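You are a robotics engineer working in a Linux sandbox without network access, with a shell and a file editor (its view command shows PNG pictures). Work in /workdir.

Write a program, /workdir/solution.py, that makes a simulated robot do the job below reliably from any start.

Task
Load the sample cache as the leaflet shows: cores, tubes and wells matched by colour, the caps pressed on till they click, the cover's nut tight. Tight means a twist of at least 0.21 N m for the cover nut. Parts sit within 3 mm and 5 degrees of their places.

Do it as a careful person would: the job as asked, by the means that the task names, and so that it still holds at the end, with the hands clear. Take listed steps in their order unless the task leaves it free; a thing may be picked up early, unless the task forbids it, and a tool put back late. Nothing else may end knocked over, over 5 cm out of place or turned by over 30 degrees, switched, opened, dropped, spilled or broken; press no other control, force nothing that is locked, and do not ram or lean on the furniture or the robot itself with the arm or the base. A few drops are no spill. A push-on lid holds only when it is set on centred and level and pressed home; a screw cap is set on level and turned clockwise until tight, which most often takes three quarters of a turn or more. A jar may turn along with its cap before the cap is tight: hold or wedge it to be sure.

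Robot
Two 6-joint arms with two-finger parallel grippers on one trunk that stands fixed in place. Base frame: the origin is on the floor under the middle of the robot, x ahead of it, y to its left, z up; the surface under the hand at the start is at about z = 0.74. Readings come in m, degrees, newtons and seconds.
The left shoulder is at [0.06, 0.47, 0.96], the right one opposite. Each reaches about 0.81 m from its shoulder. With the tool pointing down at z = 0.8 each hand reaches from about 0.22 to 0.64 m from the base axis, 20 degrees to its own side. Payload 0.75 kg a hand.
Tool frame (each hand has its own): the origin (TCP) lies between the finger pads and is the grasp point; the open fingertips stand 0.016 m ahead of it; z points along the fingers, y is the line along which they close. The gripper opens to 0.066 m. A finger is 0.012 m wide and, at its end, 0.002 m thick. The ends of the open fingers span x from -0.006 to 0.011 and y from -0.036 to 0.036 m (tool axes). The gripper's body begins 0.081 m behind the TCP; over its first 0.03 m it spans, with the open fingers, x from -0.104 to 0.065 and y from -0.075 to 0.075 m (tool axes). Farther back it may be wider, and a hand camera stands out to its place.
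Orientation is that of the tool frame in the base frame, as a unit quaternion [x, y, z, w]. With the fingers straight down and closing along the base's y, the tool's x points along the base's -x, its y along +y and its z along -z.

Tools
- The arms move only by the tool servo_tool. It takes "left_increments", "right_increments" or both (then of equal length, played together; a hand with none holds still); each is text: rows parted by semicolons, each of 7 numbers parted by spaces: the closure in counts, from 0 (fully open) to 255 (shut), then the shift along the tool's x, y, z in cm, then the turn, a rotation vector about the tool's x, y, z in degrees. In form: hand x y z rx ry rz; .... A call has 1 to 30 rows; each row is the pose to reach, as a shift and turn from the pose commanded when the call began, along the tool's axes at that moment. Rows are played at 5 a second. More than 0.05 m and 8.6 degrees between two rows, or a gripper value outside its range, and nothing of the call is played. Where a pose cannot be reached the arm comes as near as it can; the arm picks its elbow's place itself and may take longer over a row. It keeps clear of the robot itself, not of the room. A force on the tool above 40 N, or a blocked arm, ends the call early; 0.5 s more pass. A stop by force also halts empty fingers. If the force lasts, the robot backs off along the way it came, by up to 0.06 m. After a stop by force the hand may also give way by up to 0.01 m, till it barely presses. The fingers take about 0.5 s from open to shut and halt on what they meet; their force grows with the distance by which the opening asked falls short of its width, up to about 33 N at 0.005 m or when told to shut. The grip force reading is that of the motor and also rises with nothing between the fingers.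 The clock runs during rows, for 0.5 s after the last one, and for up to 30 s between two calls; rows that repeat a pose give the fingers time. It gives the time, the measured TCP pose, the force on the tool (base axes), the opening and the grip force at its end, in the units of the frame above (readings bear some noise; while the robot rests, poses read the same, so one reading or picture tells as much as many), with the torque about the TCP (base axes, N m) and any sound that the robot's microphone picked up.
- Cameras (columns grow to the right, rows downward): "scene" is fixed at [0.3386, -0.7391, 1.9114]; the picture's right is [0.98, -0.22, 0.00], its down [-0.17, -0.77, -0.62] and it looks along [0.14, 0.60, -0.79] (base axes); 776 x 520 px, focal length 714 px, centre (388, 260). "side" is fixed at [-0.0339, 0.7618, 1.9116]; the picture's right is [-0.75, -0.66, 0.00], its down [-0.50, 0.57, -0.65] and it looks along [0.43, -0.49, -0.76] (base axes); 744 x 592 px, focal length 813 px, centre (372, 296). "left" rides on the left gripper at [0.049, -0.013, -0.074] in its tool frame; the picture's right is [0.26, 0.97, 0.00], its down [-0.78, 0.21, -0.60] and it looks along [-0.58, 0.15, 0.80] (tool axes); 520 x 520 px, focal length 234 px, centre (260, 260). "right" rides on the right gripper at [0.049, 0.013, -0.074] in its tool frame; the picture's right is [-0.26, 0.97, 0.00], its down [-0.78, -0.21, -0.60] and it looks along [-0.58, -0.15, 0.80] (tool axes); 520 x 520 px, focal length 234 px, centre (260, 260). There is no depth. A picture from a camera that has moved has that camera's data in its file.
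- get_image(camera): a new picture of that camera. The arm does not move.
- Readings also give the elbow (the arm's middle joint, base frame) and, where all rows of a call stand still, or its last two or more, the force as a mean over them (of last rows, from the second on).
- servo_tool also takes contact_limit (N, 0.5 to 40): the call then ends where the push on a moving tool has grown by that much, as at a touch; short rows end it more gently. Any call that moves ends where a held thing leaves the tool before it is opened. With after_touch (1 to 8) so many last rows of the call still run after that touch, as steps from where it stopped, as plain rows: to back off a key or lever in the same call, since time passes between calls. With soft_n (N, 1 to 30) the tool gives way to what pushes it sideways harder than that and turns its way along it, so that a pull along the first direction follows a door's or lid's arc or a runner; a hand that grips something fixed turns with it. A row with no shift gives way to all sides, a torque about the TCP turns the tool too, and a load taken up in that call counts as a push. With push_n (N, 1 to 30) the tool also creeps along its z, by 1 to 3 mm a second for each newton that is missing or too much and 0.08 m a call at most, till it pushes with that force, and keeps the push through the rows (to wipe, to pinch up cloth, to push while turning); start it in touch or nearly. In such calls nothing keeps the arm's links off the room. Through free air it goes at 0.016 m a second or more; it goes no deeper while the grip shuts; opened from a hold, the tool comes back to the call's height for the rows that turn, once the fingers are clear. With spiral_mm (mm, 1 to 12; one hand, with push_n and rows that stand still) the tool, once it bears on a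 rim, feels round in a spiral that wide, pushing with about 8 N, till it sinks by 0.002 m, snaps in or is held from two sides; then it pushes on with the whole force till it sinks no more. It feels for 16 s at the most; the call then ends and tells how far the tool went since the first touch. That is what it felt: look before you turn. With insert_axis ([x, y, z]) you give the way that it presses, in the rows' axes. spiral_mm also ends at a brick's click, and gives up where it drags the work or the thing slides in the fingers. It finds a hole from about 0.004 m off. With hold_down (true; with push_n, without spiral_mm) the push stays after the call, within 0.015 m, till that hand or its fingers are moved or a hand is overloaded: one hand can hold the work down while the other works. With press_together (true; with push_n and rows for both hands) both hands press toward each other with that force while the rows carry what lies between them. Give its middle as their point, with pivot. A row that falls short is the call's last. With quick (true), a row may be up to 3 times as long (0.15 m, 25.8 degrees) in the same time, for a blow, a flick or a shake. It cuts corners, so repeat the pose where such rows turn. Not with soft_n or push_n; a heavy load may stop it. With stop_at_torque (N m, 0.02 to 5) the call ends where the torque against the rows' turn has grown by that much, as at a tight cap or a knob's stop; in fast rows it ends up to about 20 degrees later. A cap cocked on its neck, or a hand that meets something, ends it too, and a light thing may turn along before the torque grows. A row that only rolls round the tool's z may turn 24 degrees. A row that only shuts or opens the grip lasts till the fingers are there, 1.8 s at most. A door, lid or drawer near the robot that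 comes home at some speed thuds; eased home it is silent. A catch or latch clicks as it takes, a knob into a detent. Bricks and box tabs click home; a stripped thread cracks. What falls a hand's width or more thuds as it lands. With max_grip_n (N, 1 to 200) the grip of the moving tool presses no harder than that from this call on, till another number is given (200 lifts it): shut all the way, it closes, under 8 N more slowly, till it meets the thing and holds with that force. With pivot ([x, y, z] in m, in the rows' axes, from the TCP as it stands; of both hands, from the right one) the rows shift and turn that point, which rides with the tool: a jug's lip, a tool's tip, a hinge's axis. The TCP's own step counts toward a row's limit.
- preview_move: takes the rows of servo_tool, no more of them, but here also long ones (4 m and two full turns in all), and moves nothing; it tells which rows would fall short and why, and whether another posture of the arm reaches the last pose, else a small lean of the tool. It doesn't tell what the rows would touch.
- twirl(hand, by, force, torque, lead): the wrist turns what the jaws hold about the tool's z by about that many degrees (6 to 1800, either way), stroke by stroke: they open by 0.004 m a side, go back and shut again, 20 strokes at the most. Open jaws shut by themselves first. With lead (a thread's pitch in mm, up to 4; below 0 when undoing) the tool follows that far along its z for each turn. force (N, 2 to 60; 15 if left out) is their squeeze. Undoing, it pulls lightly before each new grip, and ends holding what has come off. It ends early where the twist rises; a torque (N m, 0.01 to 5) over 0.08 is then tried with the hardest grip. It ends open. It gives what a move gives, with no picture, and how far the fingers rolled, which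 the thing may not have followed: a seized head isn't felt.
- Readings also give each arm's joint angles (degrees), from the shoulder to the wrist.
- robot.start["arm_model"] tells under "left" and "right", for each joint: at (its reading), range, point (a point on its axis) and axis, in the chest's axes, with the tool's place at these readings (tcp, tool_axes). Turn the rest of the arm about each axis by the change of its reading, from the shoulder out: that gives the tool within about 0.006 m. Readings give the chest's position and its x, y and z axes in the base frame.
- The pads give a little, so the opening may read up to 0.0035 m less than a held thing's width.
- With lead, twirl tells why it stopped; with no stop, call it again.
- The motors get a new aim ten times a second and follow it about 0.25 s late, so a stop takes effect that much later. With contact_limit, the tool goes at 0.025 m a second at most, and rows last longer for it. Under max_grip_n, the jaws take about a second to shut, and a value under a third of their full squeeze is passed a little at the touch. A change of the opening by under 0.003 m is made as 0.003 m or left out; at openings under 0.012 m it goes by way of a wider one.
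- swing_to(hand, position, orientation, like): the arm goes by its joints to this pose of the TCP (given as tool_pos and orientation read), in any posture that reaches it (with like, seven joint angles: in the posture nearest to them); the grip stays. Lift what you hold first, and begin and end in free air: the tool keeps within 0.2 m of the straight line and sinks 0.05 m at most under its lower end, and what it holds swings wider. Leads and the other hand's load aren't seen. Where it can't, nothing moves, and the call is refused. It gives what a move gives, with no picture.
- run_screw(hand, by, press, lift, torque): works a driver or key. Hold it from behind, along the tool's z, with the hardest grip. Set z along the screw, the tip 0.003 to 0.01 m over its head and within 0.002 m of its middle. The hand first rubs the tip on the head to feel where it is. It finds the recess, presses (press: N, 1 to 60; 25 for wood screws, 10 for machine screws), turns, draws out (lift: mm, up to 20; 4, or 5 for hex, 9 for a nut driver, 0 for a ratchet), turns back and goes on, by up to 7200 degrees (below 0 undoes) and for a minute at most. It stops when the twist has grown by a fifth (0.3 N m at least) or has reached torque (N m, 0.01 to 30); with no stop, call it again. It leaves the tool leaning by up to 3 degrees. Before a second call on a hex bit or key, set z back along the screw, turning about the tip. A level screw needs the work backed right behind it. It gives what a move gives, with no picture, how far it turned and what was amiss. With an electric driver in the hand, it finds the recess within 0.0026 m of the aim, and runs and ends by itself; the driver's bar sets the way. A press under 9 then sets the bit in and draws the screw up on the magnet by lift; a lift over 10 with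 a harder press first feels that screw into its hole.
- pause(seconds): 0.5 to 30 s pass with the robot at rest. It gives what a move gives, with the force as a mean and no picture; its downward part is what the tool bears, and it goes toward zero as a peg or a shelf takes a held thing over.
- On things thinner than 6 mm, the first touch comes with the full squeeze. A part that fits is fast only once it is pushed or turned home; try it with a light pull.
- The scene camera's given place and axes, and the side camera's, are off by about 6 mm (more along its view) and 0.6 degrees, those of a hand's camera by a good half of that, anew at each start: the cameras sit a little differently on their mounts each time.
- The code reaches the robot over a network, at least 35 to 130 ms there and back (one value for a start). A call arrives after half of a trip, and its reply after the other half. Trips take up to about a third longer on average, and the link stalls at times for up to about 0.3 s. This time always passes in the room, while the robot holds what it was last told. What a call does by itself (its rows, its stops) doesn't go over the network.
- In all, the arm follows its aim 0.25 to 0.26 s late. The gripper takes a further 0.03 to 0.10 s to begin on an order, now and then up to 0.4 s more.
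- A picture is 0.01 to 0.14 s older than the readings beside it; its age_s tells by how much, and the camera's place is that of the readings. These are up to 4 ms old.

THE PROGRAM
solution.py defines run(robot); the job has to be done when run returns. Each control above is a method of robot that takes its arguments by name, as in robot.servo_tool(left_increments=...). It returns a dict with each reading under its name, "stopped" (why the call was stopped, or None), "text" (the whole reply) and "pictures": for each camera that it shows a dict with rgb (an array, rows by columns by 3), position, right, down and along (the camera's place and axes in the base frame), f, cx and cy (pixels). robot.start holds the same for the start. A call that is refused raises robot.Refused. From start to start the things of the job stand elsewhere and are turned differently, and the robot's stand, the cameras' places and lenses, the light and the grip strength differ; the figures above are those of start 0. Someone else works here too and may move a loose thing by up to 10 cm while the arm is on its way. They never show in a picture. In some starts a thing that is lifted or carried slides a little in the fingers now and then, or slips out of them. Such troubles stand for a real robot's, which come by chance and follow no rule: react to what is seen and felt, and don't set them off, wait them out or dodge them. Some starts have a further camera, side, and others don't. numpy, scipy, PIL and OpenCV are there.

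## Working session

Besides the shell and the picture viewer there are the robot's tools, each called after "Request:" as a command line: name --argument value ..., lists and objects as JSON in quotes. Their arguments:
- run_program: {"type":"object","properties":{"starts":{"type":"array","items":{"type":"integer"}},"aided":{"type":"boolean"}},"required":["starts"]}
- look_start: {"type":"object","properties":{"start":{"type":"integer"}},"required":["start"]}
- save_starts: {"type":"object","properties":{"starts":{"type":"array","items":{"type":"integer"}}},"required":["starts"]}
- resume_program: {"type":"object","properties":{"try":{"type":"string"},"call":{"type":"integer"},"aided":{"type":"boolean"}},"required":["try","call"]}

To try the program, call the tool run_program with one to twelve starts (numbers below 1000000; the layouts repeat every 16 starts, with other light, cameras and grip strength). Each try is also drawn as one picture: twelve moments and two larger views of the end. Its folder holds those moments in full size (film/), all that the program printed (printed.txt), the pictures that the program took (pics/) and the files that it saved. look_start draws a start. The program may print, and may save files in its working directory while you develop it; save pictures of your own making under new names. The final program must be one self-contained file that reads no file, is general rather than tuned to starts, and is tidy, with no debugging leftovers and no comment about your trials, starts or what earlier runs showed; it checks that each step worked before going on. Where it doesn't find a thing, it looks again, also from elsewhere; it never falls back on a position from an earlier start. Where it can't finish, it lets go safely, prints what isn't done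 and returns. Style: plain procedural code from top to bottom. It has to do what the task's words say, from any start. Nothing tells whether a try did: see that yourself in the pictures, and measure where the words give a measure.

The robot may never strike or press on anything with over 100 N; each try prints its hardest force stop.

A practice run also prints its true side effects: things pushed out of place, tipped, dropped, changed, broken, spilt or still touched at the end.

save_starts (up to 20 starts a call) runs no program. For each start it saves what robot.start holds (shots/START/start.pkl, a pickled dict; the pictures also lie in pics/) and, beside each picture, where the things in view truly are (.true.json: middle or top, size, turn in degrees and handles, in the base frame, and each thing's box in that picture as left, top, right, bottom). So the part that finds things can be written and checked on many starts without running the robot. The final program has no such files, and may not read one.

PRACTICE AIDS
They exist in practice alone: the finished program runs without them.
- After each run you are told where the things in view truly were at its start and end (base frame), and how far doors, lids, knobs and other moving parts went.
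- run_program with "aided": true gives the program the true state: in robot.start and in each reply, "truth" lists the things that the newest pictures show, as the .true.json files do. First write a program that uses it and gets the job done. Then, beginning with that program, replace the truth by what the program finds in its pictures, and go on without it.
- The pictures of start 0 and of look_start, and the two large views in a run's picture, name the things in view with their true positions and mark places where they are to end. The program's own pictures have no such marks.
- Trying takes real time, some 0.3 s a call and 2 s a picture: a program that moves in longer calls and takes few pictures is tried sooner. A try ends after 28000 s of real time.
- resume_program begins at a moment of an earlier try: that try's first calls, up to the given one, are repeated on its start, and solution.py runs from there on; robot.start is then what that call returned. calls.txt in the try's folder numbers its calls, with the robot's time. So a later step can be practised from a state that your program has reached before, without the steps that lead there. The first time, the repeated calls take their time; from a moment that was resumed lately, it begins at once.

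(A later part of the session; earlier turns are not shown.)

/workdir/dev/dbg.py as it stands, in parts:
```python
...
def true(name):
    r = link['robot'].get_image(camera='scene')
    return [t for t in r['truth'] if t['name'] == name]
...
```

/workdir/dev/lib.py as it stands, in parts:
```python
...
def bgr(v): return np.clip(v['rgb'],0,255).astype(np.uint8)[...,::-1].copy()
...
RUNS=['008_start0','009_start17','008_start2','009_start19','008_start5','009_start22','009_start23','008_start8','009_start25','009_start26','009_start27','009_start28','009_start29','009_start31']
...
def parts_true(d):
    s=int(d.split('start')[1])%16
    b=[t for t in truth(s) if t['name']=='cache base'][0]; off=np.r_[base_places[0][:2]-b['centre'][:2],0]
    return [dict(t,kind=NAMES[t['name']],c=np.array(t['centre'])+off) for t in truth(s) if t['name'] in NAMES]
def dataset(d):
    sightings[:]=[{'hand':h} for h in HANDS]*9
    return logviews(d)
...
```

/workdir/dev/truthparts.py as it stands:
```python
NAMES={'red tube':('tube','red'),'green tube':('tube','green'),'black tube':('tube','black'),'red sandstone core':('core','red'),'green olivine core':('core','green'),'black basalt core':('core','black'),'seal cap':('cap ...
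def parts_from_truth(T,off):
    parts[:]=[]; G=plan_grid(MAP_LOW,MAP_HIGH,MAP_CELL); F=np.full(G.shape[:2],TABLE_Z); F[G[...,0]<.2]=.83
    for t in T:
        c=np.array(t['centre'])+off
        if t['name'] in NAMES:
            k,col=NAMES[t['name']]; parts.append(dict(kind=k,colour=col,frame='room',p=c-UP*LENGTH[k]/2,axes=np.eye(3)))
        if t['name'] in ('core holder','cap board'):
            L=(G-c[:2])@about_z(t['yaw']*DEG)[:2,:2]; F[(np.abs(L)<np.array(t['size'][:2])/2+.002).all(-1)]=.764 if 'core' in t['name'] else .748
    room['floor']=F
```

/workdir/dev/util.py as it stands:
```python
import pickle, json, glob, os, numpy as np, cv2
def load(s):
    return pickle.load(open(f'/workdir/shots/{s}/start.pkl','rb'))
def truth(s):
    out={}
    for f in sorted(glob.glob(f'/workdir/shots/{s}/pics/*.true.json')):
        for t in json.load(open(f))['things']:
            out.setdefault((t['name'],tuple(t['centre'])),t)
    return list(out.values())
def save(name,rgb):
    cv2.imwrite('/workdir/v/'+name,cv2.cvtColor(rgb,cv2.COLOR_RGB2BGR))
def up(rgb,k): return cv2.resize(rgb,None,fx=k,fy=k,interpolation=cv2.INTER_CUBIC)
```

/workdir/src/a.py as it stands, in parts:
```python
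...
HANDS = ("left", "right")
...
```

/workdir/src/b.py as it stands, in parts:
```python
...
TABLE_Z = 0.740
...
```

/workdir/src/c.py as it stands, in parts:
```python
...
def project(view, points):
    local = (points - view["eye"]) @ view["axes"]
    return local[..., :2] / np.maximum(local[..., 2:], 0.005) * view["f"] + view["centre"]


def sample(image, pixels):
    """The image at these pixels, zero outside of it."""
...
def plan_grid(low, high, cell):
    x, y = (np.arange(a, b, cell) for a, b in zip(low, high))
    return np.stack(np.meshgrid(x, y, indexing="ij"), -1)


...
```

```bash
cd /workdir; cat src/g.py dev/m3.py dev/dbg.py dev/lib.py
```

```text
# ---------------------------------------------------------------- the base

# Camera places (for the left hand; mirrored for the right) with the hand's heading and lean, to see all of the table.
SURVEY = (((0.26, 0.20, 1.05), -10, 8), ((0.28, 0.02, 1.05), 0, 14), ((0.38, 0, 0.99), -5, 35), ((0.37, 0.11, 1.0), 0, 30),
          ((0.48, 0.22, 0.99), -18, 18), ((0.36, 0.25, 1.0), 0, 28), ((0.50, 0.39, 0.99), -30, 14), ((0.36, 0.39, 1.0), -12, 27))
# Heading, lean and roll of the hand for the looks at the base that calibrate an arm.
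CALIBRATION = ((0, 0, 0), (50, 30, 0), (0, 15, -90), (0, 30, -155), (0, 55, 0), (-50, 30, 0), (0, 15, 140))


def survey(hand):
    """Pictures of this hand's half of the table."""
    park(OTHER[hand])
    views = []
    for eye, heading, lean in SURVEY:
        axes = tool_axes(SIDE[hand] * heading * DEG, lean * DEG)
        q = solve(hand, np.array(eye) * [1, SIDE[hand], 1] - axes @ CAMERA_PLACE[hand], axes)
        if q is not None:
            travel(hand, q)
            views.append(look(hand))
            see_base(views[-1])
    return views


def calibrate_arm(hand):
    park(OTHER[hand])
    for heading, lean, roll in CALIBRATION:
        top = base_pose()[0] + BASE_HEIGHT * UP
        axes = tool_axes(heading_to(hand, top) + SIDE[hand] * heading * DEG, lean * DEG) @ about_z(SIDE[hand] * roll * DEG)
        q = solve(hand, top - (0.145 + 0.0006 * lean) * axes[:, 2], axes)
        if q is not None:
            travel(hand, q)
            see_base(look(hand))


def look_from(hand, target, swerve=0.0, distance=0.09, height=0.15, skip=None):
    """A view of the target from a place that the hand can get to, or None."""
    q = viewpoint(hand, target, heading_to(hand, target) + swerve, distance, height, skip)
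    if q is None:
        return None
    travel(hand, q)
    return look(hand)


def nearer_hand(p):
    return "left" if p[1] > 0 else "right"


def find_base(hand, moved=False):
    """Look at the base afresh, and from farther off and with the other hand if it is not where it was."""
    for looker, swerve, far in ((hand, 0, 1), (hand, 0.6, 1.7), (OTHER[hand], 0, 1.7), (hand, -0.6, 1.7)):
        view = look_from(looker, base_pose()[0] + 0.05 * UP, swerve, 0.1 * far, 0.15 * far)
        if view and see_base(view, moved):
            return True
    return False


def drag_way():
    """Points from the base to its home, over bare table and clear of the parts."""
    start = base_pose()[0]
    rim = 0.054 * np.array([spin[:, 0] for spin in SPINS])
    loose = [(BODIES[part["kind"]], *part_pose(part)) for part in parts if part["frame"] == "room"]
    gap = ndimage.distance_transform_edt(room["floor"] < TABLE_Z + 4 * MM) * MAP_CELL
    best = (-np.inf,)
    for bend in plan_grid((0.3, -0.2), (0.52, 0.26), 0.02).reshape(-1, 2):
        way = np.array([start, np.r_[bend, TABLE_Z], HOME])
        points = np.vstack([np.linspace(a, b, 14) for a, b in zip(way, way[1:])])[:, None] + rim
        cells = np.rint((points[..., :2] - MAP_LOW) / MAP_CELL).astype(int)
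        least = gap[cells[..., 0], cells[..., 1]].min(1)
        for solid in loose:
            if np.linalg.norm(points[:, 0] - solid[1], axis=1).min() < 0.2:
                least = np.minimum(least, distance_to(points + 0.01 * UP, *solid).min(1))
        score = np.minimum(least, 0.02).mean() + np.minimum(least[2:], 0.015).min() - 0.04 * np.linalg.norm(np.diff(way, axis=0), axis=1).sum()
        if score > best[0]:
            best = score, way
    way = best[1]
    return [start] + [p for a, b in zip(way, way[1:]) if np.linalg.norm(b - a) > 0.005
                      for p in np.linspace(a, b, int(np.linalg.norm(b - a) / 0.03) + 2)[1:]]


def drag_plan(way):
    """The hand and its joints along the way that hold the stud as low as there is room."""
    body, best = hand_points(0.02), (-np.inf, None, None)
    loose = [(BODIES[part["kind"]], *part_pose(part)) for part in parts if part["frame"] == "room"]
    for hand in HANDS:
        for height in (0.06, 0.075, 0.09, 0.105):
            for swerve in np.array([0, 20, -20, 40, -40]) * DEG:
                path = []
                for p in way:
                    lean = np.interp(np.linalg.norm((p - SHOULDER[hand])[:2]), [0.56, 0.73], [20, 45]) * DEG
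                    axes = tool_axes(heading_to(hand, p) + swerve, lean)
                    path.append(solve(hand, p + height * UP + 2 * MM * axes[:, 2], axes))
                cost = 0.1 * height + 2 * MM * abs(swerve) + 0.02 * np.linalg.norm(way[0] - SHOULDER[hand])
                if all(q is not None for q in path) and 0.008 - cost > best[0]:
                    least = min(0.008, clearance(placed(hand, path[0], body), (bodies(), None)) + 2 * MM,
                                *(clearance(placed(hand, q, body), (loose, None)) for q in path[1:]))
                    if least - cost > best[0]:
                        best = least - cost, hand, path
    return best[1:]


def drag_base():
    """Take the base by its stud and slide it towards its home, where both hands reach it from above."""
    way = drag_way()
    hand, path = drag_plan(way)
    if hand is None:
        return
    park(OTHER[hand])
    travel(hand, lifted(hand, path[0], 0.085))
    if not see_base(look(hand)) or np.linalg.norm(base_pose()[0] - way[0]) > 4 * MM:
        find_base(hand)
        return
    set_fingers(hand, 0.024)
    line(hand, *pose(hand, path[0]), step=0.012)
    set_fingers(hand, 0)
    lag = np.zeros(6)
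    for q, last, p in zip(path[1:], way, way[1:]):
        if not 5 * MM < arm[hand]["opening"] < 11 * MM:
            break
        force = DRAG[0] * unit(p - last) + DRAG[1] * UP
        stopped = play(hand, [press(hand, q, pose(hand, q)[0], force, q - arm[hand]["q"]) + lag] * 2, step=0.008)["stopped"]
        lag[0] += 0.6 * (q - arm[hand]["q"])[0]
        say('   drag', (pose(hand)[0] - pose(hand, q)[0]) / MM, lag[0] / DEG, arm[hand]["opening"], LOG[-1][3][hand + '_wrist_force'])
        if stopped:
            break
    relax(hand)
    p = pose(hand)[0]
    base_places.append(np.r_[p[:2], base_places[-1][2]])
    set_fingers(hand, 0.024)
    rise(hand, TABLE_Z + 0.155 - p[2])
    set_fingers(hand, FULL_OPENING)
    find_base(hand, True)


def base_at_home():
    for _ in range(5):
        if np.linalg.norm(base_pose()[0] - HOME) < 0.025:
            return True
        drag_base()
    return np.linalg.norm(base_pose()[0] - HOME) < 0.05
exec(open('/workdir/dev/truthparts.py').read())
DRAG=(10,5)
def tr(part):
    T=link['robot'].get_image(camera='scene')['truth']; p,R=part_pose(part); c=p+R[:,2]*LENGTH[part['kind']]/2
    C=[t for t in T if NAMES.get(t['name'])==(part['kind'],part['colour'])]; B=[t for t in T if t['name']=='cache base']
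    if not C: return 'unseen'
    t=min(C,key=lambda t:np.linalg.norm(t['centre']-c+link['off'])); s='truth %s tilt %s z %s'%((t['centre']+link['off']-c)/MM,t['tilt'],t['foot_top_z'])
    if B: s+=' base %s %s'%((B[0]['centre']+link['off']-base_pose()[0])[:2]/MM,B[0]['yaw'])
    return s
def refit(part,views,spread):
    p,R=part_pose(part); blocks=[(b[-1:] if len(b)>1 and b[0,2]<.052 else b,x,y) for b,x,y in bodies(part)]
    f=fit_edges([aim_view(v) for v in views],SHAPES[part['kind']],p,R,spread,(8,5,3,2,1.5,1.5),blocks)
    say('  refit',(f['p']-p)/MM,f['axes'][:2,2]/DEG,f['count'],round(f['support'],2)); put(part,part['frame'],f['p'],f['axes']); return f
def seat(part):
    w=WELLS[part['well']] if part.get('well') else np.zeros(3)
    z,mouth,drops={'tube':(SEAT,32.5,(0,5,10,15)),'core':(30,SEAT+70.4,(10,14,18,24)),'cap':(SEAT+59.3,SEAT+70.4,(0,)),'spacer':(32,125,(5,15,25,35)),'cover':(93.3,125,(0,)),'nut':(122,125,(0,))}[part['kind']]
    b,R=base_pose(); p=b+R@w+z*MM*UP
    return p,TABLE_Z+mouth*MM,[((d-drops[0])*.1*MM,p+d*MM*UP,np.eye(3)) for d in drops]
SEAT=8
def off(hand,q):
    r=LOG[-1][3]; return 'off %s %s F %s'%((pose(hand)[0]-pose(hand,q)[0])/MM,turn_vector(pose(hand)[1]@pose(hand,q)[1].T)/DEG,r[hand+'_wrist_force'])
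def do(part):
    kind=part['kind']; say('==',kind,part['colour'],'call',link['robot'].n); checkpoint()
    plan=plan_move(part,seat(part)[2],[0] if kind=='nut' else range(-45,50,5)); hand=plan['hand']
    mid=part['p']+UP*LENGTH[kind]*.6
    v1=look_from(hand,mid,.6*SIDE[hand],.08,.12,part); travel(hand,lifted(hand,plan['q'],.045)); v2=look(hand)
    refit(part,[v for v in (v1,v2) if v],[.005,.005,.001]+[DEG if kind!='cover' else 8*DEG]*3)
    s,q=pick_pose(hand,part,plan['grip'],(bodies(part),None)); set_fingers(hand,WIDTH[kind]+.01)
    line(hand,*pose(hand,lifted(hand,q,.025))); line(hand,*pose(hand,q),step=.008); say('  down',hand,q/DEG,off(hand,q))
    set_fingers(hand,0); say('  shut',arm[hand]['opening'],off(hand,q)); put(part,hand,part['p'],part['axes'])
    rise(hand,.03,.008); say('  up',arm[hand]['opening'],part['p']/MM)
    p,mouth,targets=seat(part); s,q=drop_pose(hand,kind,part,targets,(bodies(part),None))
    def foot(q): a,R=pose(hand,q); return a+R@part['p']
    travel(hand,lifted(hand,q,mouth+.012-foot(q)[2])); o=OTHER[hand]
    y=pose(hand)[1][:,1]; hd=np.arctan2(y[1],y[0]); mid=part_pose(part)[0]
    sw=wrap(2*(hd-heading_to(o,mid)))/2
    v1=look_from(o,mid,sw,.18,.11,part); v2=look(hand); say('  sw',round(sw/DEG),arm[o]['q']/DEG)
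    a=v1 and see_base(v1,True,False); b=see_base(v2,not a,False); say('  base',a,b,(base_places[-1]-base_places[-2])/[MM,MM,DEG])
    R=pose(hand)[1]; g=pose(hand)[0]+R@GRIP_POINT; S=np.zeros((6,6)); S[:3,:3]=R*[.003,.001,.003]; S[3:,3:]=R*np.array([1,5,1])*DEG; S[:3,3:]=np.cross(S[3:,3:].T,mid-g).T
    refit(part,[v for v in (v1,v2) if v],S); say('  ',tr(part))
    p,mouth,targets=seat(part); Rp=part_pose(part)[1]; spin=about_z(np.arctan2(Rp[1,0]-Rp[0,1],Rp[0,0]+Rp[1,1])); R=spin@part['axes'].T
    def at(z): return np.r_[p[:2],z]-R@part['p'],R
    zend=foot(q)[2]
    line(hand,*at(mouth+.003),step=.005); say('  mouth',off(hand,solve(hand,*at(mouth+.003))))
    if kind=='nut': return hand,at,mouth
    if kind=='cap':
        for z in (.004,.008,.012): line(hand,*at(mouth-z),step=.003); say('  in',z,off(hand,solve(hand,*at(mouth-z))))
        for F in (5,10,15,20,25,30):
            a=part_pose(part)[0]; q=solve(hand,*at(a[2])); r=play(hand,[press(hand,q,pose(hand)[0]+pose(hand)[1]@GRIP_POINT,-F*UP)]*3,step=.003)
            say('  press',F,round((mouth-part_pose(part)[0][2])/MM,1),off(hand,q),arm[hand]['opening'])
            if 'click' in r['text']: break
        relax(hand)
    else:
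        line(hand,*at(mouth-.007),step=.004); say('  in',off(hand,solve(hand,*at(mouth-.007))))
        line(hand,*at(zend),step=.008); say('  end',round((zend-p[2])/MM),off(hand,solve(hand,*at(zend))))
    set_fingers(hand,WIDTH[kind]+.007); put(part,'base',p,np.eye(3)); rise(hand,.035); set_fingers(hand,.066); say('  ',tr(part))
def main():
    if not restore(): first()
    rest()
def first():
    T=link['robot'].start['truth']; parts_from_truth(T,0); keep=parts[:]; parts[:]=[]
    b=[t for t in T if t['name']=='cache base'][0]
    for h in HANDS: park(h)
    survey('right'); survey('left'); link['off']=np.r_[base_pose()[0][:2]-b['centre'][:2],0]; parts_from_truth(T,link['off']); say('off',link['off']/MM,len(sightings),len(base_places))
    base_at_home(); say(base_places[-1])
    for h in HANDS: calibrate_arm(h)
    say(len(sightings),len(base_places)); o=link['off']; link['off']=np.r_[base_pose()[0][:2]-true('cache base')[0]['centre'][:2],0]; say('off',link['off']/MM)
    for part in parts: part['p']=part['p']+link['off']-o
def rest():
    wells=[c for c in COLOURS if not any(p['kind']=='cap' and p['frame']=='base' and p['well']==c for p in parts)]
    for kind in ('tube','core','cap','spacer','cover','nut'):
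        for part in [p for p in parts if p['kind']==kind and p['frame']=='room']:
            if kind in ('tube','core','cap'): part['well']=part['colour'] or wells.pop()
            r=do(part)
    hand,at,mouth=r
    line(hand,*at(mouth-.009),step=.003); say('  in',off(hand,solve(hand,*at(mouth-.009))))
    park(OTHER[hand]); z=pose(hand)[0][2]; checkpoint(); say('call',link['robot'].n)
    def centre(z,j6):
        p=np.r_[base_pose()[0][:2],z]; q=solve(hand,p,tool_axes(heading_to(hand,p),0)); q[5]=j6; return q
    for i in range(12):
        j=arm[hand]['q'][5]; r=roll(hand,152*DEG-j,12*DEG,stop_at_torque=.2); turned=arm[hand]['q'][5]-j; z-=turned/2/np.pi*1.25*MM
        say('stroke',i,round(turned/DEG),r[hand+'_moment'],off(hand,centre(z,arm[hand]['q'][5])),arm[hand]['opening'],tr(part)[30:70],link['robot'].n)
        if r['stopped']: break
        set_fingers(hand,.043); roll(hand,-300*DEG,23*DEG); q=centre(z,arm[hand]['q'][5]); say('   back',off(hand,q)); follow(hand,[q]); set_fingers(hand,0); say('   shut',off(hand,q))
    for i in range(6):
        r=roll(hand,4*DEG,1*DEG); say('more',round(arm[hand]['q'][5]/DEG,1),r[hand+'_moment'],arm[hand]['opening'],tr(part)[30:])
        if abs(r[hand+'_moment'][2])>.5: break

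# ======== development harness
import pickle, time, traceback
np.set_printoptions(precision=2, suppress=True, linewidth=200)
LOG = []
OUT = open('out.txt', 'w')
def say(*a):
    print(*a, file=OUT, flush=True)
class Spy:
    def __init__(s, robot):
        s.robot = robot; s.start = robot.start; s.Refused = robot.Refused; s.n = 0; s.t0 = time.time()
    def __getattr__(s, name):
        def call(**kw):
            r = getattr(s.robot, name)(**kw); s.n += 1
            q = {k: v for k, v in r.items() if k != 'pictures'}
            q['pictures'] = {c: {k: v for k, v in P.items() if k != 'rgb'} for c, P in r.get('pictures', {}).items()}
            LOG.append((s.n, name, kw, q, {h: {k: (v.copy() if isinstance(v, np.ndarray) else v) for k, v in arm[h].items() if k in ('q', 'aim', 'error', 'opening', 'closure')} for h in HANDS}))
            if r.get('stopped'): say('  !', s.n, name, r['stopped'][:200])
            extra = [l for l in r['text'].split('\n') if l and not l.startswith(('time', 'left_', 'right_', 'chest', 'left joints', 'right joints', 'stop'))]
            if extra and name != 'get_image': say('  >', s.n, name, extra)
            return r
        return call
def true(name):
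    r = link['robot'].get_image(camera='scene')
    return [t for t in r['truth'] if t['name'] == name]
def checkpoint():
    import os
    os.makedirs('ck',exist_ok=True)
    pickle.dump((arm,parts,base_places,sightings,{k:v for k,v in room.items() if k!='views'},{k:v for k,v in link.items() if k!='robot'}),open('ck/%d.pkl'%link['robot'].n,'wb'))
def restore():
    if link['robot'].start['time']<1: return False
    f=open('/workdir/dev/resume.txt').read().strip(); a,p,b,s,r,l=pickle.load(open(f,'rb'))
    for h in HANDS: arm[h].update(a[h])
    parts[:]=p; base_places[:]=b; sightings[:]=s; room.update(r); link.update(l); link['robot'].n=int(f.split('/')[-1][:-4]); return True
def run(robot):
    link['robot'] = Spy(robot); note(robot.start)
    try:
        main()
    except Exception:
        say(traceback.format_exc()); print(traceback.format_exc()[-600:])
    finally:
        pickle.dump((LOG, {h: arm[h]['error'] for h in HANDS}, base_places, link.get('keep')), open('log.pkl', 'wb'))
        say('calls', link['robot'].n, 'real', round(time.time() - link['robot'].t0))
import pickle,sys,time,glob,json
for _n in sorted(glob.glob('/workdir/src/[a-y].py')): exec(compile(open(_n).read(),_n,'exec'))
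sys.path.insert(0,'/workdir/dev'); from plot import grid as gridim, plot
np.set_printoptions(precision=2,suppress=True,linewidth=200)
def loadlog(d): return pickle.load(open(f'/workdir/runs/{d}/log.pkl','rb'))
def logviews(d,hand=None):
    L,err,bp,keep=loadlog(d)
    if len(err['left'])==12:
        C=pickle.load(open('/workdir/dev/cal18.pkl','rb'))[d]; err,bp=C['err'],C['bp']
    for h in HANDS: arm[h]['error']=err[h]
    base_places[:]=bp; out=[]; files={c:sorted(glob.glob(f'/workdir/runs/{d}/pics/*_{c}.png'),key=lambda f:int(f.split('/')[-1].split('_')[0]))[1:] for c in HANDS}
    for n,name,kw,r,a in L:
        for c,P in r['pictures'].items():
            if c in HANDS and (hand is None or c==hand):
                fn=[files[c].pop(0)]
                if not fn: continue
                P=dict(P,rgb=cv2.imread(fn[0])[...,::-1].copy())
                for h in HANDS: arm[h].update(q=a[h]['q'],opening=a[h]['opening'])
                v=make_view(c,P); v.update(n=n,arms=a,truth=r.get('truth')); out.append(v)
    return out
def bgr(v): return np.clip(v['rgb'],0,255).astype(np.uint8)[...,::-1].copy()
from util import truth
RUNS=['008_start0','009_start17','008_start2','009_start19','008_start5','009_start22','009_start23','008_start8','009_start25','009_start26','009_start27','009_start28','009_start29','009_start31']
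NAMES={'red tube':'red tube','green tube':'green tube','black tube':'black tube','red sandstone core':'red core','green olivine core':'green core','black basalt core':'black core','seal cap':'cap','brass spacer':'spacer','cache cover':'cover','cover nut':'nut'}
def parts_true(d):
    s=int(d.split('start')[1])%16
    b=[t for t in truth(s) if t['name']=='cache base'][0]; off=np.r_[base_places[0][:2]-b['centre'][:2],0]
    return [dict(t,kind=NAMES[t['name']],c=np.array(t['centre'])+off) for t in truth(s) if t['name'] in NAMES]
def dataset(d):
    sightings[:]=[{'hand':h} for h in HANDS]*9
    return logviews(d)
def crop(v,c,half,size=150):
    u=project(v,c); r=half/np.linalg.norm(c-v['eye'])*v['f']; k=size/(2*r)
    M=np.array([[k,0,size/2-k*u[0]],[0,k,size/2-k*u[1]]]); return cv2.warpAffine(bgr(v),M,(size,size),flags=cv2.INTER_CUBIC),M
def nearest(V,c,n=1):
    W=[v for v in V if sample(v['free'],project(v,c)[None])[0]>.9]; return sorted(W,key=lambda v:np.linalg.norm(v['eye']-c))[:n]
```

```bash
cd /workdir; cat dev/util.py dev/truthparts.py dev/plot.py dev/lg.py dev/t12.py; ls runs shots/0 start0/pics; python3 -c "
import json;print(json.dumps(json.load(open('shots/2/pics/000_scene.true.json')))[:3000])"
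```

```text
import pickle, json, glob, os, numpy as np, cv2
def load(s):
    return pickle.load(open(f'/workdir/shots/{s}/start.pkl','rb'))
def truth(s):
    out={}
    for f in sorted(glob.glob(f'/workdir/shots/{s}/pics/*.true.json')):
        for t in json.load(open(f))['things']:
            out.setdefault((t['name'],tuple(t['centre'])),t)
    return list(out.values())
def save(name,rgb):
    cv2.imwrite('/workdir/v/'+name,cv2.cvtColor(rgb,cv2.COLOR_RGB2BGR))
def up(rgb,k): return cv2.resize(rgb,None,fx=k,fy=k,interpolation=cv2.INTER_CUBIC)
NAMES={'red tube':('tube','red'),'green tube':('tube','green'),'black tube':('tube','black'),'red sandstone core':('core','red'),'green olivine core':('core','green'),'black basalt core':('core','black'),'seal cap':('cap',None),'brass spacer':('spacer',None),'cache cover':('cover',None),'cover nut':('nut',None)}
def parts_from_truth(T,off):
    parts[:]=[]; G=plan_grid(MAP_LOW,MAP_HIGH,MAP_CELL); F=np.full(G.shape[:2],TABLE_Z); F[G[...,0]<.2]=.83
    for t in T:
        c=np.array(t['centre'])+off
        if t['name'] in NAMES:
            k,col=NAMES[t['name']]; parts.append(dict(kind=k,colour=col,frame='room',p=c-UP*LENGTH[k]/2,axes=np.eye(3)))
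        if t['name'] in ('core holder','cap board'):
            L=(G-c[:2])@about_z(t['yaw']*DEG)[:2,:2]; F[(np.abs(L)<np.array(t['size'][:2])/2+.002).all(-1)]=.764 if 'core' in t['name'] else .748
    room['floor']=F
import numpy as np, cv2
def plot(series,w=500,h=260,title='',lines=True):
    im=np.full((h,w,3),255,np.uint8)
    X=np.concatenate([np.asarray(s[0],float) for s in series]); Y=np.concatenate([np.asarray(s[1],float) for s in series])
    x0,x1,y0,y1=np.nanmin(X),np.nanmax(X),np.nanmin(Y),np.nanmax(Y); x1+=1e-9; y1+=1e-9
    cols=[(200,0,0),(0,0,220),(0,150,0),(0,160,220),(180,0,180),(120,120,0),(0,0,0),(128,128,128)]
    f=lambda x,y:(int(45+(x-x0)/(x1-x0)*(w-55)),int(h-20-(y-y0)/(y1-y0)*(h-40)))
    for t in np.linspace(0,1,5):
        y=y0+t*(y1-y0); cv2.line(im,f(x0,y),f(x1,y),(225,225,225)); cv2.putText(im,'%.3g'%y,(0,f(x0,y)[1]+3),0,.35,(0,0,0))
        x=x0+t*(x1-x0); cv2.putText(im,'%.3g'%x,(f(x,y0)[0]-15,h-4),0,.35,(0,0,0))
    for k,s in enumerate(series):
        P=[f(x,y) for x,y in zip(s[0],s[1]) if np.isfinite(y)]
        for i,p in enumerate(P):
            cv2.circle(im,p,2,cols[k%8],-1)
            if lines and i: cv2.line(im,P[i-1],p,cols[k%8],1,cv2.LINE_AA)
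    cv2.putText(im,title,(60,12),0,.45,(0,0,0)); return im
def grid(ims,n,name='a.png'):
    ims=list(ims)
    while len(ims)%n: ims.append(np.zeros_like(ims[0]))
    cv2.imwrite('/workdir/v/'+name,np.vstack([np.hstack(ims[i:i+n]) for i in range(0,len(ims),n)]))
exec(open('/workdir/dev/lib.py').read())
L,err,bp,keep=loadlog(sys.argv[1]); a,b=int(sys.argv[2]),int(sys.argv[3]); np.set_printoptions(precision=1)
for h in HANDS: arm[h]['error']=err[h]
for i,(n,name,kw,r,st) in enumerate(L):
    if not a<=n<=b: continue
    h=kw.get('hand') or ('left' if 'left_increments' in kw else 'right' if 'right_increments' in kw else None)
    if h is None:
        if name!='pause': print(n,name,kw)
        continue
    nx=L[min(i+1,len(L)-1)][4][h]; rows=len(kw.get(h+'_increments','').split(';'))
    print(n,name[:5],h[0],rows,'t%.0f'%r['time'],'p',pose(h,nx['q'])[0]*1000,'q',nx['q']/DEG,'lag',(nx['aim']+slack(nx['q'])[0]-nx['q'])/DEG,r['stopped'] or '')
exec(open('/workdir/dev/lib.py').read())
SHAPES={'tube':[[0,0,9.6,0,59.3],[0,0,9.4,59.3,70.4],[0,0,7.2,70.4,70.4]],'core':[[0,0,5.8,0,58]],'cap':[[0,0,12,0,23.8]],'spacer':[[0,0,7.9,0,61.3],[0,0,4.2,61.3,61.3]],
'cover':[[0,0,50,4,4],[0,0,12.7,4,17],[0,0,4.2,17,17]],'nut':[[0,0,16.5,16,16],[0,0,6.5,16,16],[0,0,4.2,16,16]]}
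def draw(im,M,v,sh,p,R,col=(0,255,255)):
    pts=outline(sh,(v['eye']-p)@R,.0015)[0]; u=project(v,p+pts@R.T)@M[:,:2].T+M[:,2]
    for x in u: cv2.circle(im,tuple(np.rint(x*16).astype(int)),12,col,-1,cv2.LINE_AA,4)
if __name__=='__main__':
  ims=[]; V=dataset('009_start22'); seen=set()
  for t in parts_true('009_start22'):
    k=t['kind'].split()[-1]
    if t['tilt']>2 or k in seen: continue
    seen.add(k); W=nearest(V,t['c'],3); sh=np.array(SHAPES[k])*MM
    f=fit_edges(W,sh,np.r_[t['c'][:2],t['foot_top_z'][0]],np.eye(3),[.003,.003,.003,.002,.002,.002],(3,2,1.5)); print(k,f['p']*1000,t['foot_top_z'],f['support'])
    im,M=crop(W[0],t['c'],{'cover':.03,'cap':.028}.get(k,max(t['size'])*.6+.004),400); draw(im,M,W[0],sh,f['p'],f['axes']); ims.append(im)
  p,R=base_pose()
  for v in sorted(nearest(V,p+.1*UP,14),key=lambda v:v['eye'][2])[:2]:
    im,M=crop(v,p+.075*UP,.075,400); draw(im,M,v,np.r_[BASE_SHAPE,[[0,0,.054,0,.032],[0,0,.004,.105,.125]]],p,R); ims.append(im)
  gridim(ims,4)
runs:
002_start0
003_start0
003_start14
003_start3
005_start1
005_start14
005_start4
006_start14
006_start4
007_start0
007_start14
007_start4
008_start0
008_start2
008_start5
008_start8
009_start17
009_start19
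009_start22
009_start23
009_start25
009_start26
009_start27
009_start28
009_start29
009_start31
010_start23
010_start4
011_start23
011_start4
012_start23

shots/0:
pics
start.pkl

start0/pics:
000_left.json
000_left.png
000_right.json
000_right.png
000_scene.json
000_scene.png
000_side.json
000_side.png
{"time_s": 0.0, "things": [{"name": "cache base", "centre": [0.538, 0.102, 0.803], "size": [0.108, 0.108, 0.125], "yaw": 98.0, "tilt": 0, "foot_top_z": [0.74, 0.865], "box": [338, 213, 404, 298]}, {"name": "black tube", "centre": [0.636, 0.318, 0.775], "size": [0.02, 0.02, 0.07], "yaw": 102.0, "tilt": 0, "foot_top_z": [0.74, 0.81], "box": [394, 181, 405, 217]}, {"name": "black basalt core", "centre": [0.518, 0.278, 0.777], "size": [0.012, 0.012, 0.058], "yaw": 92.0, "tilt": 0, "foot_top_z": [0.748, 0.806], "box": [339, 198, 346, 222]}, {"name": "red tube", "centre": [0.584, 0.281, 0.783], "size": [0.02, 0.02, 0.07], "yaw": 92.0, "tilt": 0, "foot_top_z": [0.748, 0.818], "box": [372, 188, 382, 218]}, {"name": "red sandstone core", "centre": [0.52, 0.223, 0.777], "size": [0.012, 0.012, 0.058], "yaw": 92.0, "tilt": 0, "foot_top_z": [0.748, 0.806], "box": [344, 212, 352, 236]}, {"name": "green tube", "centre": [0.659, 0.236, 0.75], "size": [0.02, 0.02, 0.07], "yaw": -91.0, "tilt": 90, "foot_top_z": [0.736, 0.764], "box": [402, 223, 438, 237]}, {"name": "green olivine core", "centre": [0.516, 0.333, 0.777], "size": [0.012, 0.012, 0.058], "yaw": 92.0, "tilt": 0, "foot_top_z": [0.748, 0.806], "box": [333, 186, 340, 208]}, {"name": "brass spacer", "centre": [0.585, -0.046, 0.778], "size": [0.016, 0.016, 0.061], "yaw": 105.0, "tilt": 0, "foot_top_z": [0.748, 0.809], "box": [415, 289, 427, 329]}, {"name": "cache cover", "centre": [0.632, -0.15, 0.756], "size": [0.1, 0.1, 0.017], "yaw":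 -143.0, "tilt": 0, "foot_top_z": [0.748, 0.765], "box": [435, 342, 509, 392]}, {"name": "seal cap", "centre": [0.451, -0.045, 0.752], "size": [0.024, 0.024, 0.024], "yaw": 87.0, "tilt": 89, "foot_top_z": [0.736, 0.767], "box": [322, 326, 341, 344]}, {"name": "seal cap", "centre": [0.482, -0.109, 0.76], "size": [0.024, 0.024, 0.024], "yaw": -31.0, "tilt": 0, "foot_top_z": [0.748, 0.772], "box": [351, 344, 368, 368]}, {"name": "seal cap", "centre": [0.449, -0.147, 0.752], "size": [0.024, 0.024, 0.024], "yaw": 122.0, "tilt": 0, "foot_top_z": [0.74, 0.764], "box": [331, 370, 349, 395]}, {"name": "cover nut", "centre": [0.524, -0.184, 0.756], "size": [0.033, 0.031, 0.016], "yaw": 66.0, "tilt": 0, "foot_top_z": [0.748, 0.764], "box": [388, 377, 414, 403]}, {"name": "cap board", "centre": [0.573, -0.108, 0.753], "size": [0.23, 0.19, 0.026], "yaw": -87.0, "tilt": 0, "foot_top_z": [0.74, 0.766], "box": [341, 299, 518, 428]}, {"name": "core holder", "centre": [0.551, 0.28, 0.752], "size": [0.18, 0.13, 0.024], "yaw": -88.0, "tilt": 0, "foot_top_z": [0.74, 0.764], "box": [319, 197, 406, 257]}, {"name": "blue t-shirt", "centre": [0.526, -0.377, 0.768], "corners": [[0.425, -0.434, 0.77], [0.54, -0.502, 0.746], [0.646, -0.324, 0.742], [0.534, -0.248, 0.744]], "top_z": 0.823, "own_corners": [[0.548, -0.295, 0.742], [0.625, -0.46, 0.749], [0.503, -0.434, 0.741], [0.509, -0.35, 0.741]], "lies_open": 0.2, "neck": [0.506, -0.442, 0.743], "box": [358, 424, 563, 520]}]}
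```

View /workdir/start0/pics/000_scene.png

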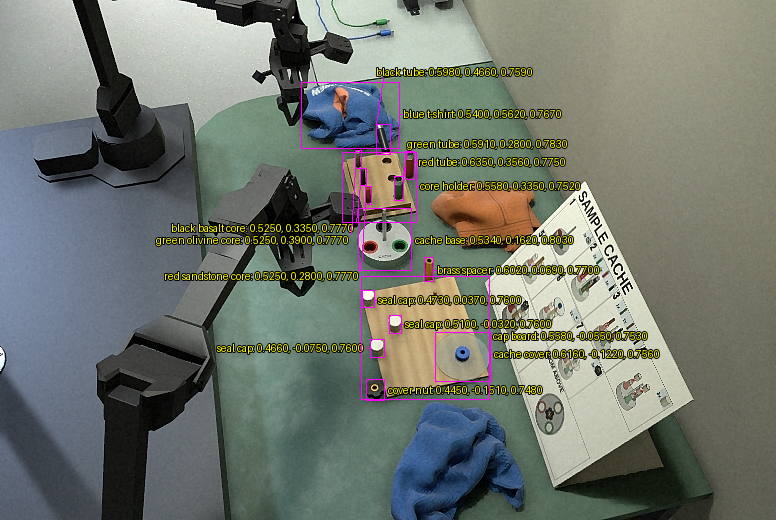

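```bash
cd /workdir; cat > dev/t20.py <<'EOF'
exec(open('/workdir/dev/lib.py').read())
d=sys.argv[1]; V=dataset(d); print(len(V))
gridim([cv2.resize(bgr(v)[:460],None,fx=.75,fy=.75,interpolation=cv2.INTER_AREA) for v in V[:16]],4)
EOF
python3 dev/t20.py 008_start2
python3 - <<'EOF'
import sys; sys.path.insert(0,'/workdir/dev')
from util import *
for s in range(16):
    T=truth(s); print(s,'|'.join('%s %.3f %.3f %.3f t%d y%d'%(t['name'].split()[0][0]+t['name'].split()[-1][:3],*t['centre'],t['tilt'],t['yaw']) for t in T if t.get('tilt',0)>2 and 'size' in t and t['name'] not in('leaflet',)))
EOF
```

```text
28
0 btub 0.598 0.466 0.759 t73 y-54
1 ccov 0.646 -0.231 0.756 t9 y2|cnut 0.523 -0.276 0.752 t27 y-2
2 gtub 0.659 0.236 0.750 t90 y-91|scap 0.451 -0.045 0.752 t89 y87
3 scap 0.439 0.014 0.752 t89 y86
4 
5 btub 0.590 0.366 0.760 t72 y26|cnut 0.468 -0.272 0.750 t14 y22
6 btub 0.658 0.310 0.750 t91 y91|scap 0.465 -0.019 0.752 t89 y13|scap 0.448 -0.192 0.752 t88 y105
7 
8 bspa 0.488 -0.008 0.747 t90 y-168|scap 0.434 -0.161 0.752 t89 y-100
9 btub 0.577 0.266 0.759 t73 y117
10 scap 0.477 -0.017 0.752 t89 y-1|cnut 0.452 -0.269 0.750 t16 y-91
11 btub 0.575 0.370 0.760 t71 y178|gtub 0.671 0.187 0.750 t90 y-93
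12 btub 0.659 0.335 0.750 t90 y84|gtub 0.666 0.271 0.750 t90 y94
13 btub 0.603 0.355 0.757 t78 y-144
14 ccov 0.664 -0.130 0.756 t9 y-79
15 btub 0.655 0.313 0.750 t90 y-99|bspa 0.603 -0.275 0.747 t90 y3|scap 0.451 -0.102 0.752 t89 y100|cnut 0.478 -0.253 0.753 t34 y165
```

View /workdir/v/a.png

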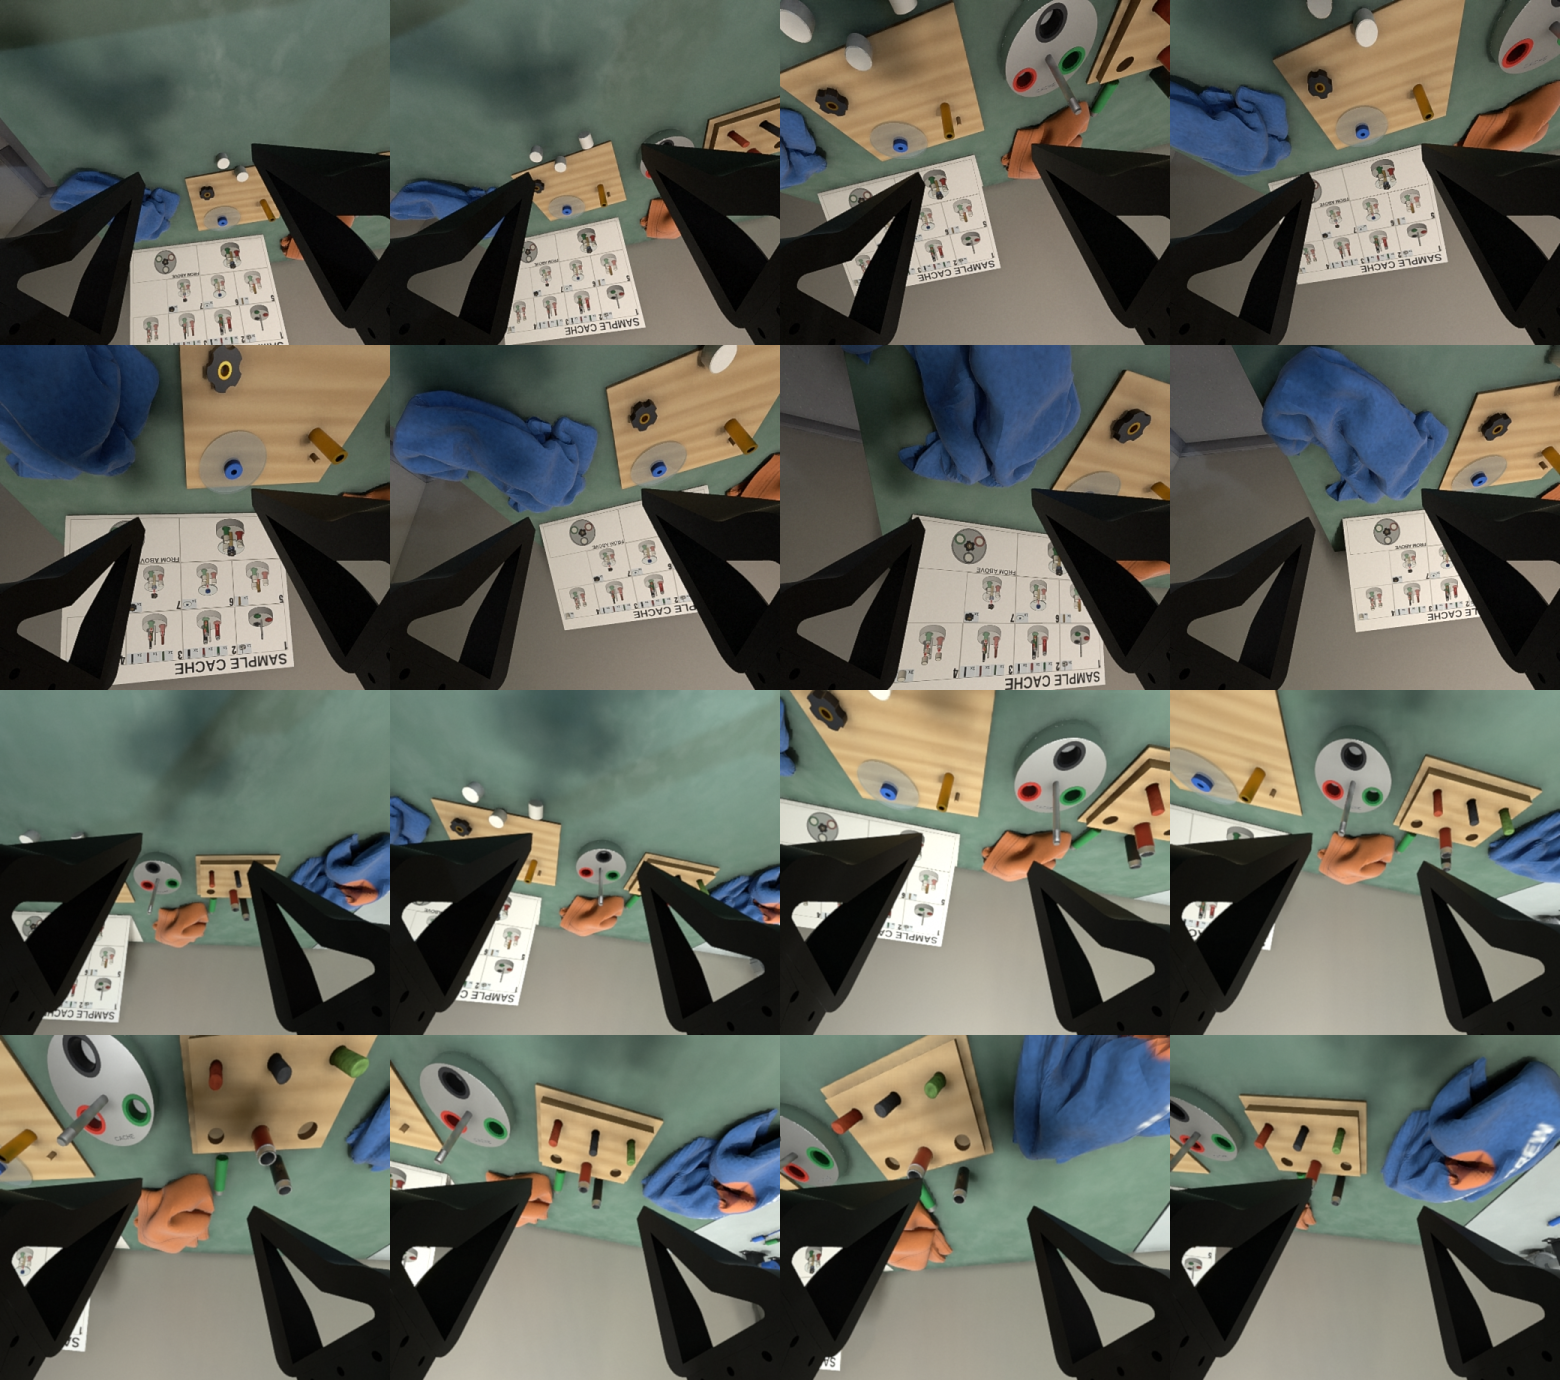

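```bash
cd /workdir; cat >> dev/lib.py <<'EOF'
ALL=RUNS+['010_start4']
def true_parts(d):
    out=[]
    for t in parts_true(d):
        k=t['kind'].split()[-1]; col=t['kind'].split()[0] if ' ' in t['kind'] else None
        out.append(dict(kind=k,colour=col,c=t['c'],tilt=t['tilt'],yaw=t['yaw'],ftz=t['foot_top_z']))
    return out
EOF
cat > dev/t21.py <<'EOF'
exec(open('/workdir/dev/lib.py').read())
rows=[]
for d in ALL:
    V=dataset(d)[:16]; T=true_parts(d)
    G=plan_grid((.25,-.3),(.68,.3),.005); G=np.dstack([G,np.full(G.shape[:2],TABLE_Z)]).reshape(-1,3)
    s=''
    for h in HANDS:
        tab=[]
        for v in V:
            if v['hand']!=h: continue
            u=project(v,G); f=sample(v['free'],u)>.99; c=np.log(sample(v['rgb'],u)[f]+8); g=(c[:,1]-c[:,0]>.1)&(c[:,1]-c[:,2]>-.0)
            if g.sum()>200: m=np.median(c[g],0); tab.append([m[0]-m[1],m[2]-m[1],np.exp(m[1])])
        tab=np.array(tab); s+=' %s %s +-%s'%(h[0],np.median(tab,0),tab.std(0))
    print(d,s)
EOF
python3 dev/t21.py
```

```text
008_start0  l [ -0.14  -0.17 139.  ] +-[ 0.    0.01 10.2 ] r [ -0.19  -0.12 129.  ] +-[ 0.01  0.01 10.84]
009_start17  l [ -0.13  -0.22 127.  ] +-[0.   0.01 2.78] r [ -0.15  -0.21 116.5 ] +-[0.01 0.01 7.66]
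008_start2  l [ -0.19  -0.13 135.  ] +-[0.   0.01 6.17] r [ -0.15  -0.13 109.5 ] +-[0.01 0.01 6.29]
009_start19  l [ -0.21  -0.07 152.  ] +-[0.   0.01 5.35] r [ -0.2  -0.1 139.5] +-[0.01 0.01 5.05]
008_start5  l [ -0.18  -0.16 128.  ] +-[0.01 0.01 5.12] r [ -0.19  -0.12 121.5 ] +-[0.01 0.01 8.03]
009_start22  l [ -0.2   -0.13 121.  ] +-[0.01 0.01 9.11] r [ -0.18  -0.11 121.  ] +-[ 0.01  0.02 10.17]
009_start23  l [ -0.17  -0.14 119.5 ] +-[0.01 0.01 7.06] r [ -0.2   -0.12 121.5 ] +-[ 0.01  0.01 10.32]
008_start8  l [ -0.14  -0.18 116.75] +-[ 0.01  0.01 10.  ] r [ -0.15  -0.17 125.5 ] +-[0.01 0.01 8.86]
009_start25  l [ -0.19  -0.15 129.  ] +-[0.01 0.01 9.33] r [ -0.22  -0.13 122.5 ] +-[0.01 0.01 8.2 ]
009_start26  l [ -0.21  -0.08 121.5 ] +-[0.   0.01 7.99] r [ -0.24  -0.05 112.  ] +-[0.01 0.01 6.8 ]
009_start27  l [ -0.17  -0.19 160.  ] +-[0.   0.01 8.18] r [ -0.16  -0.18 162.  ] +-[ 0.    0.01 12.94]
009_start28  l [ -0.14  -0.17 144.5 ] +-[0.   0.01 5.61] r [ -0.17  -0.13 136.  ] +-[0.01 0.01 4.58]
009_start29  l [ -0.14  -0.17 138.5 ] +-[0.   0.01 5.76] r [ -0.14  -0.16 128.5 ] +-[0.01 0.01 7.42]
009_start31  l [ -0.29  -0.11 130.  ] +-[0.01 0.01 6.06] r [ -0.18  -0.15 120.5 ] +-[ 0.01  0.01 10.17]
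010_start4  l [ -0.16  -0.19 130.5 ] +-[ 0.    0.02 10.79] r [ -0.19  -0.15 139.75] +-[0.   0.02 9.76]
```

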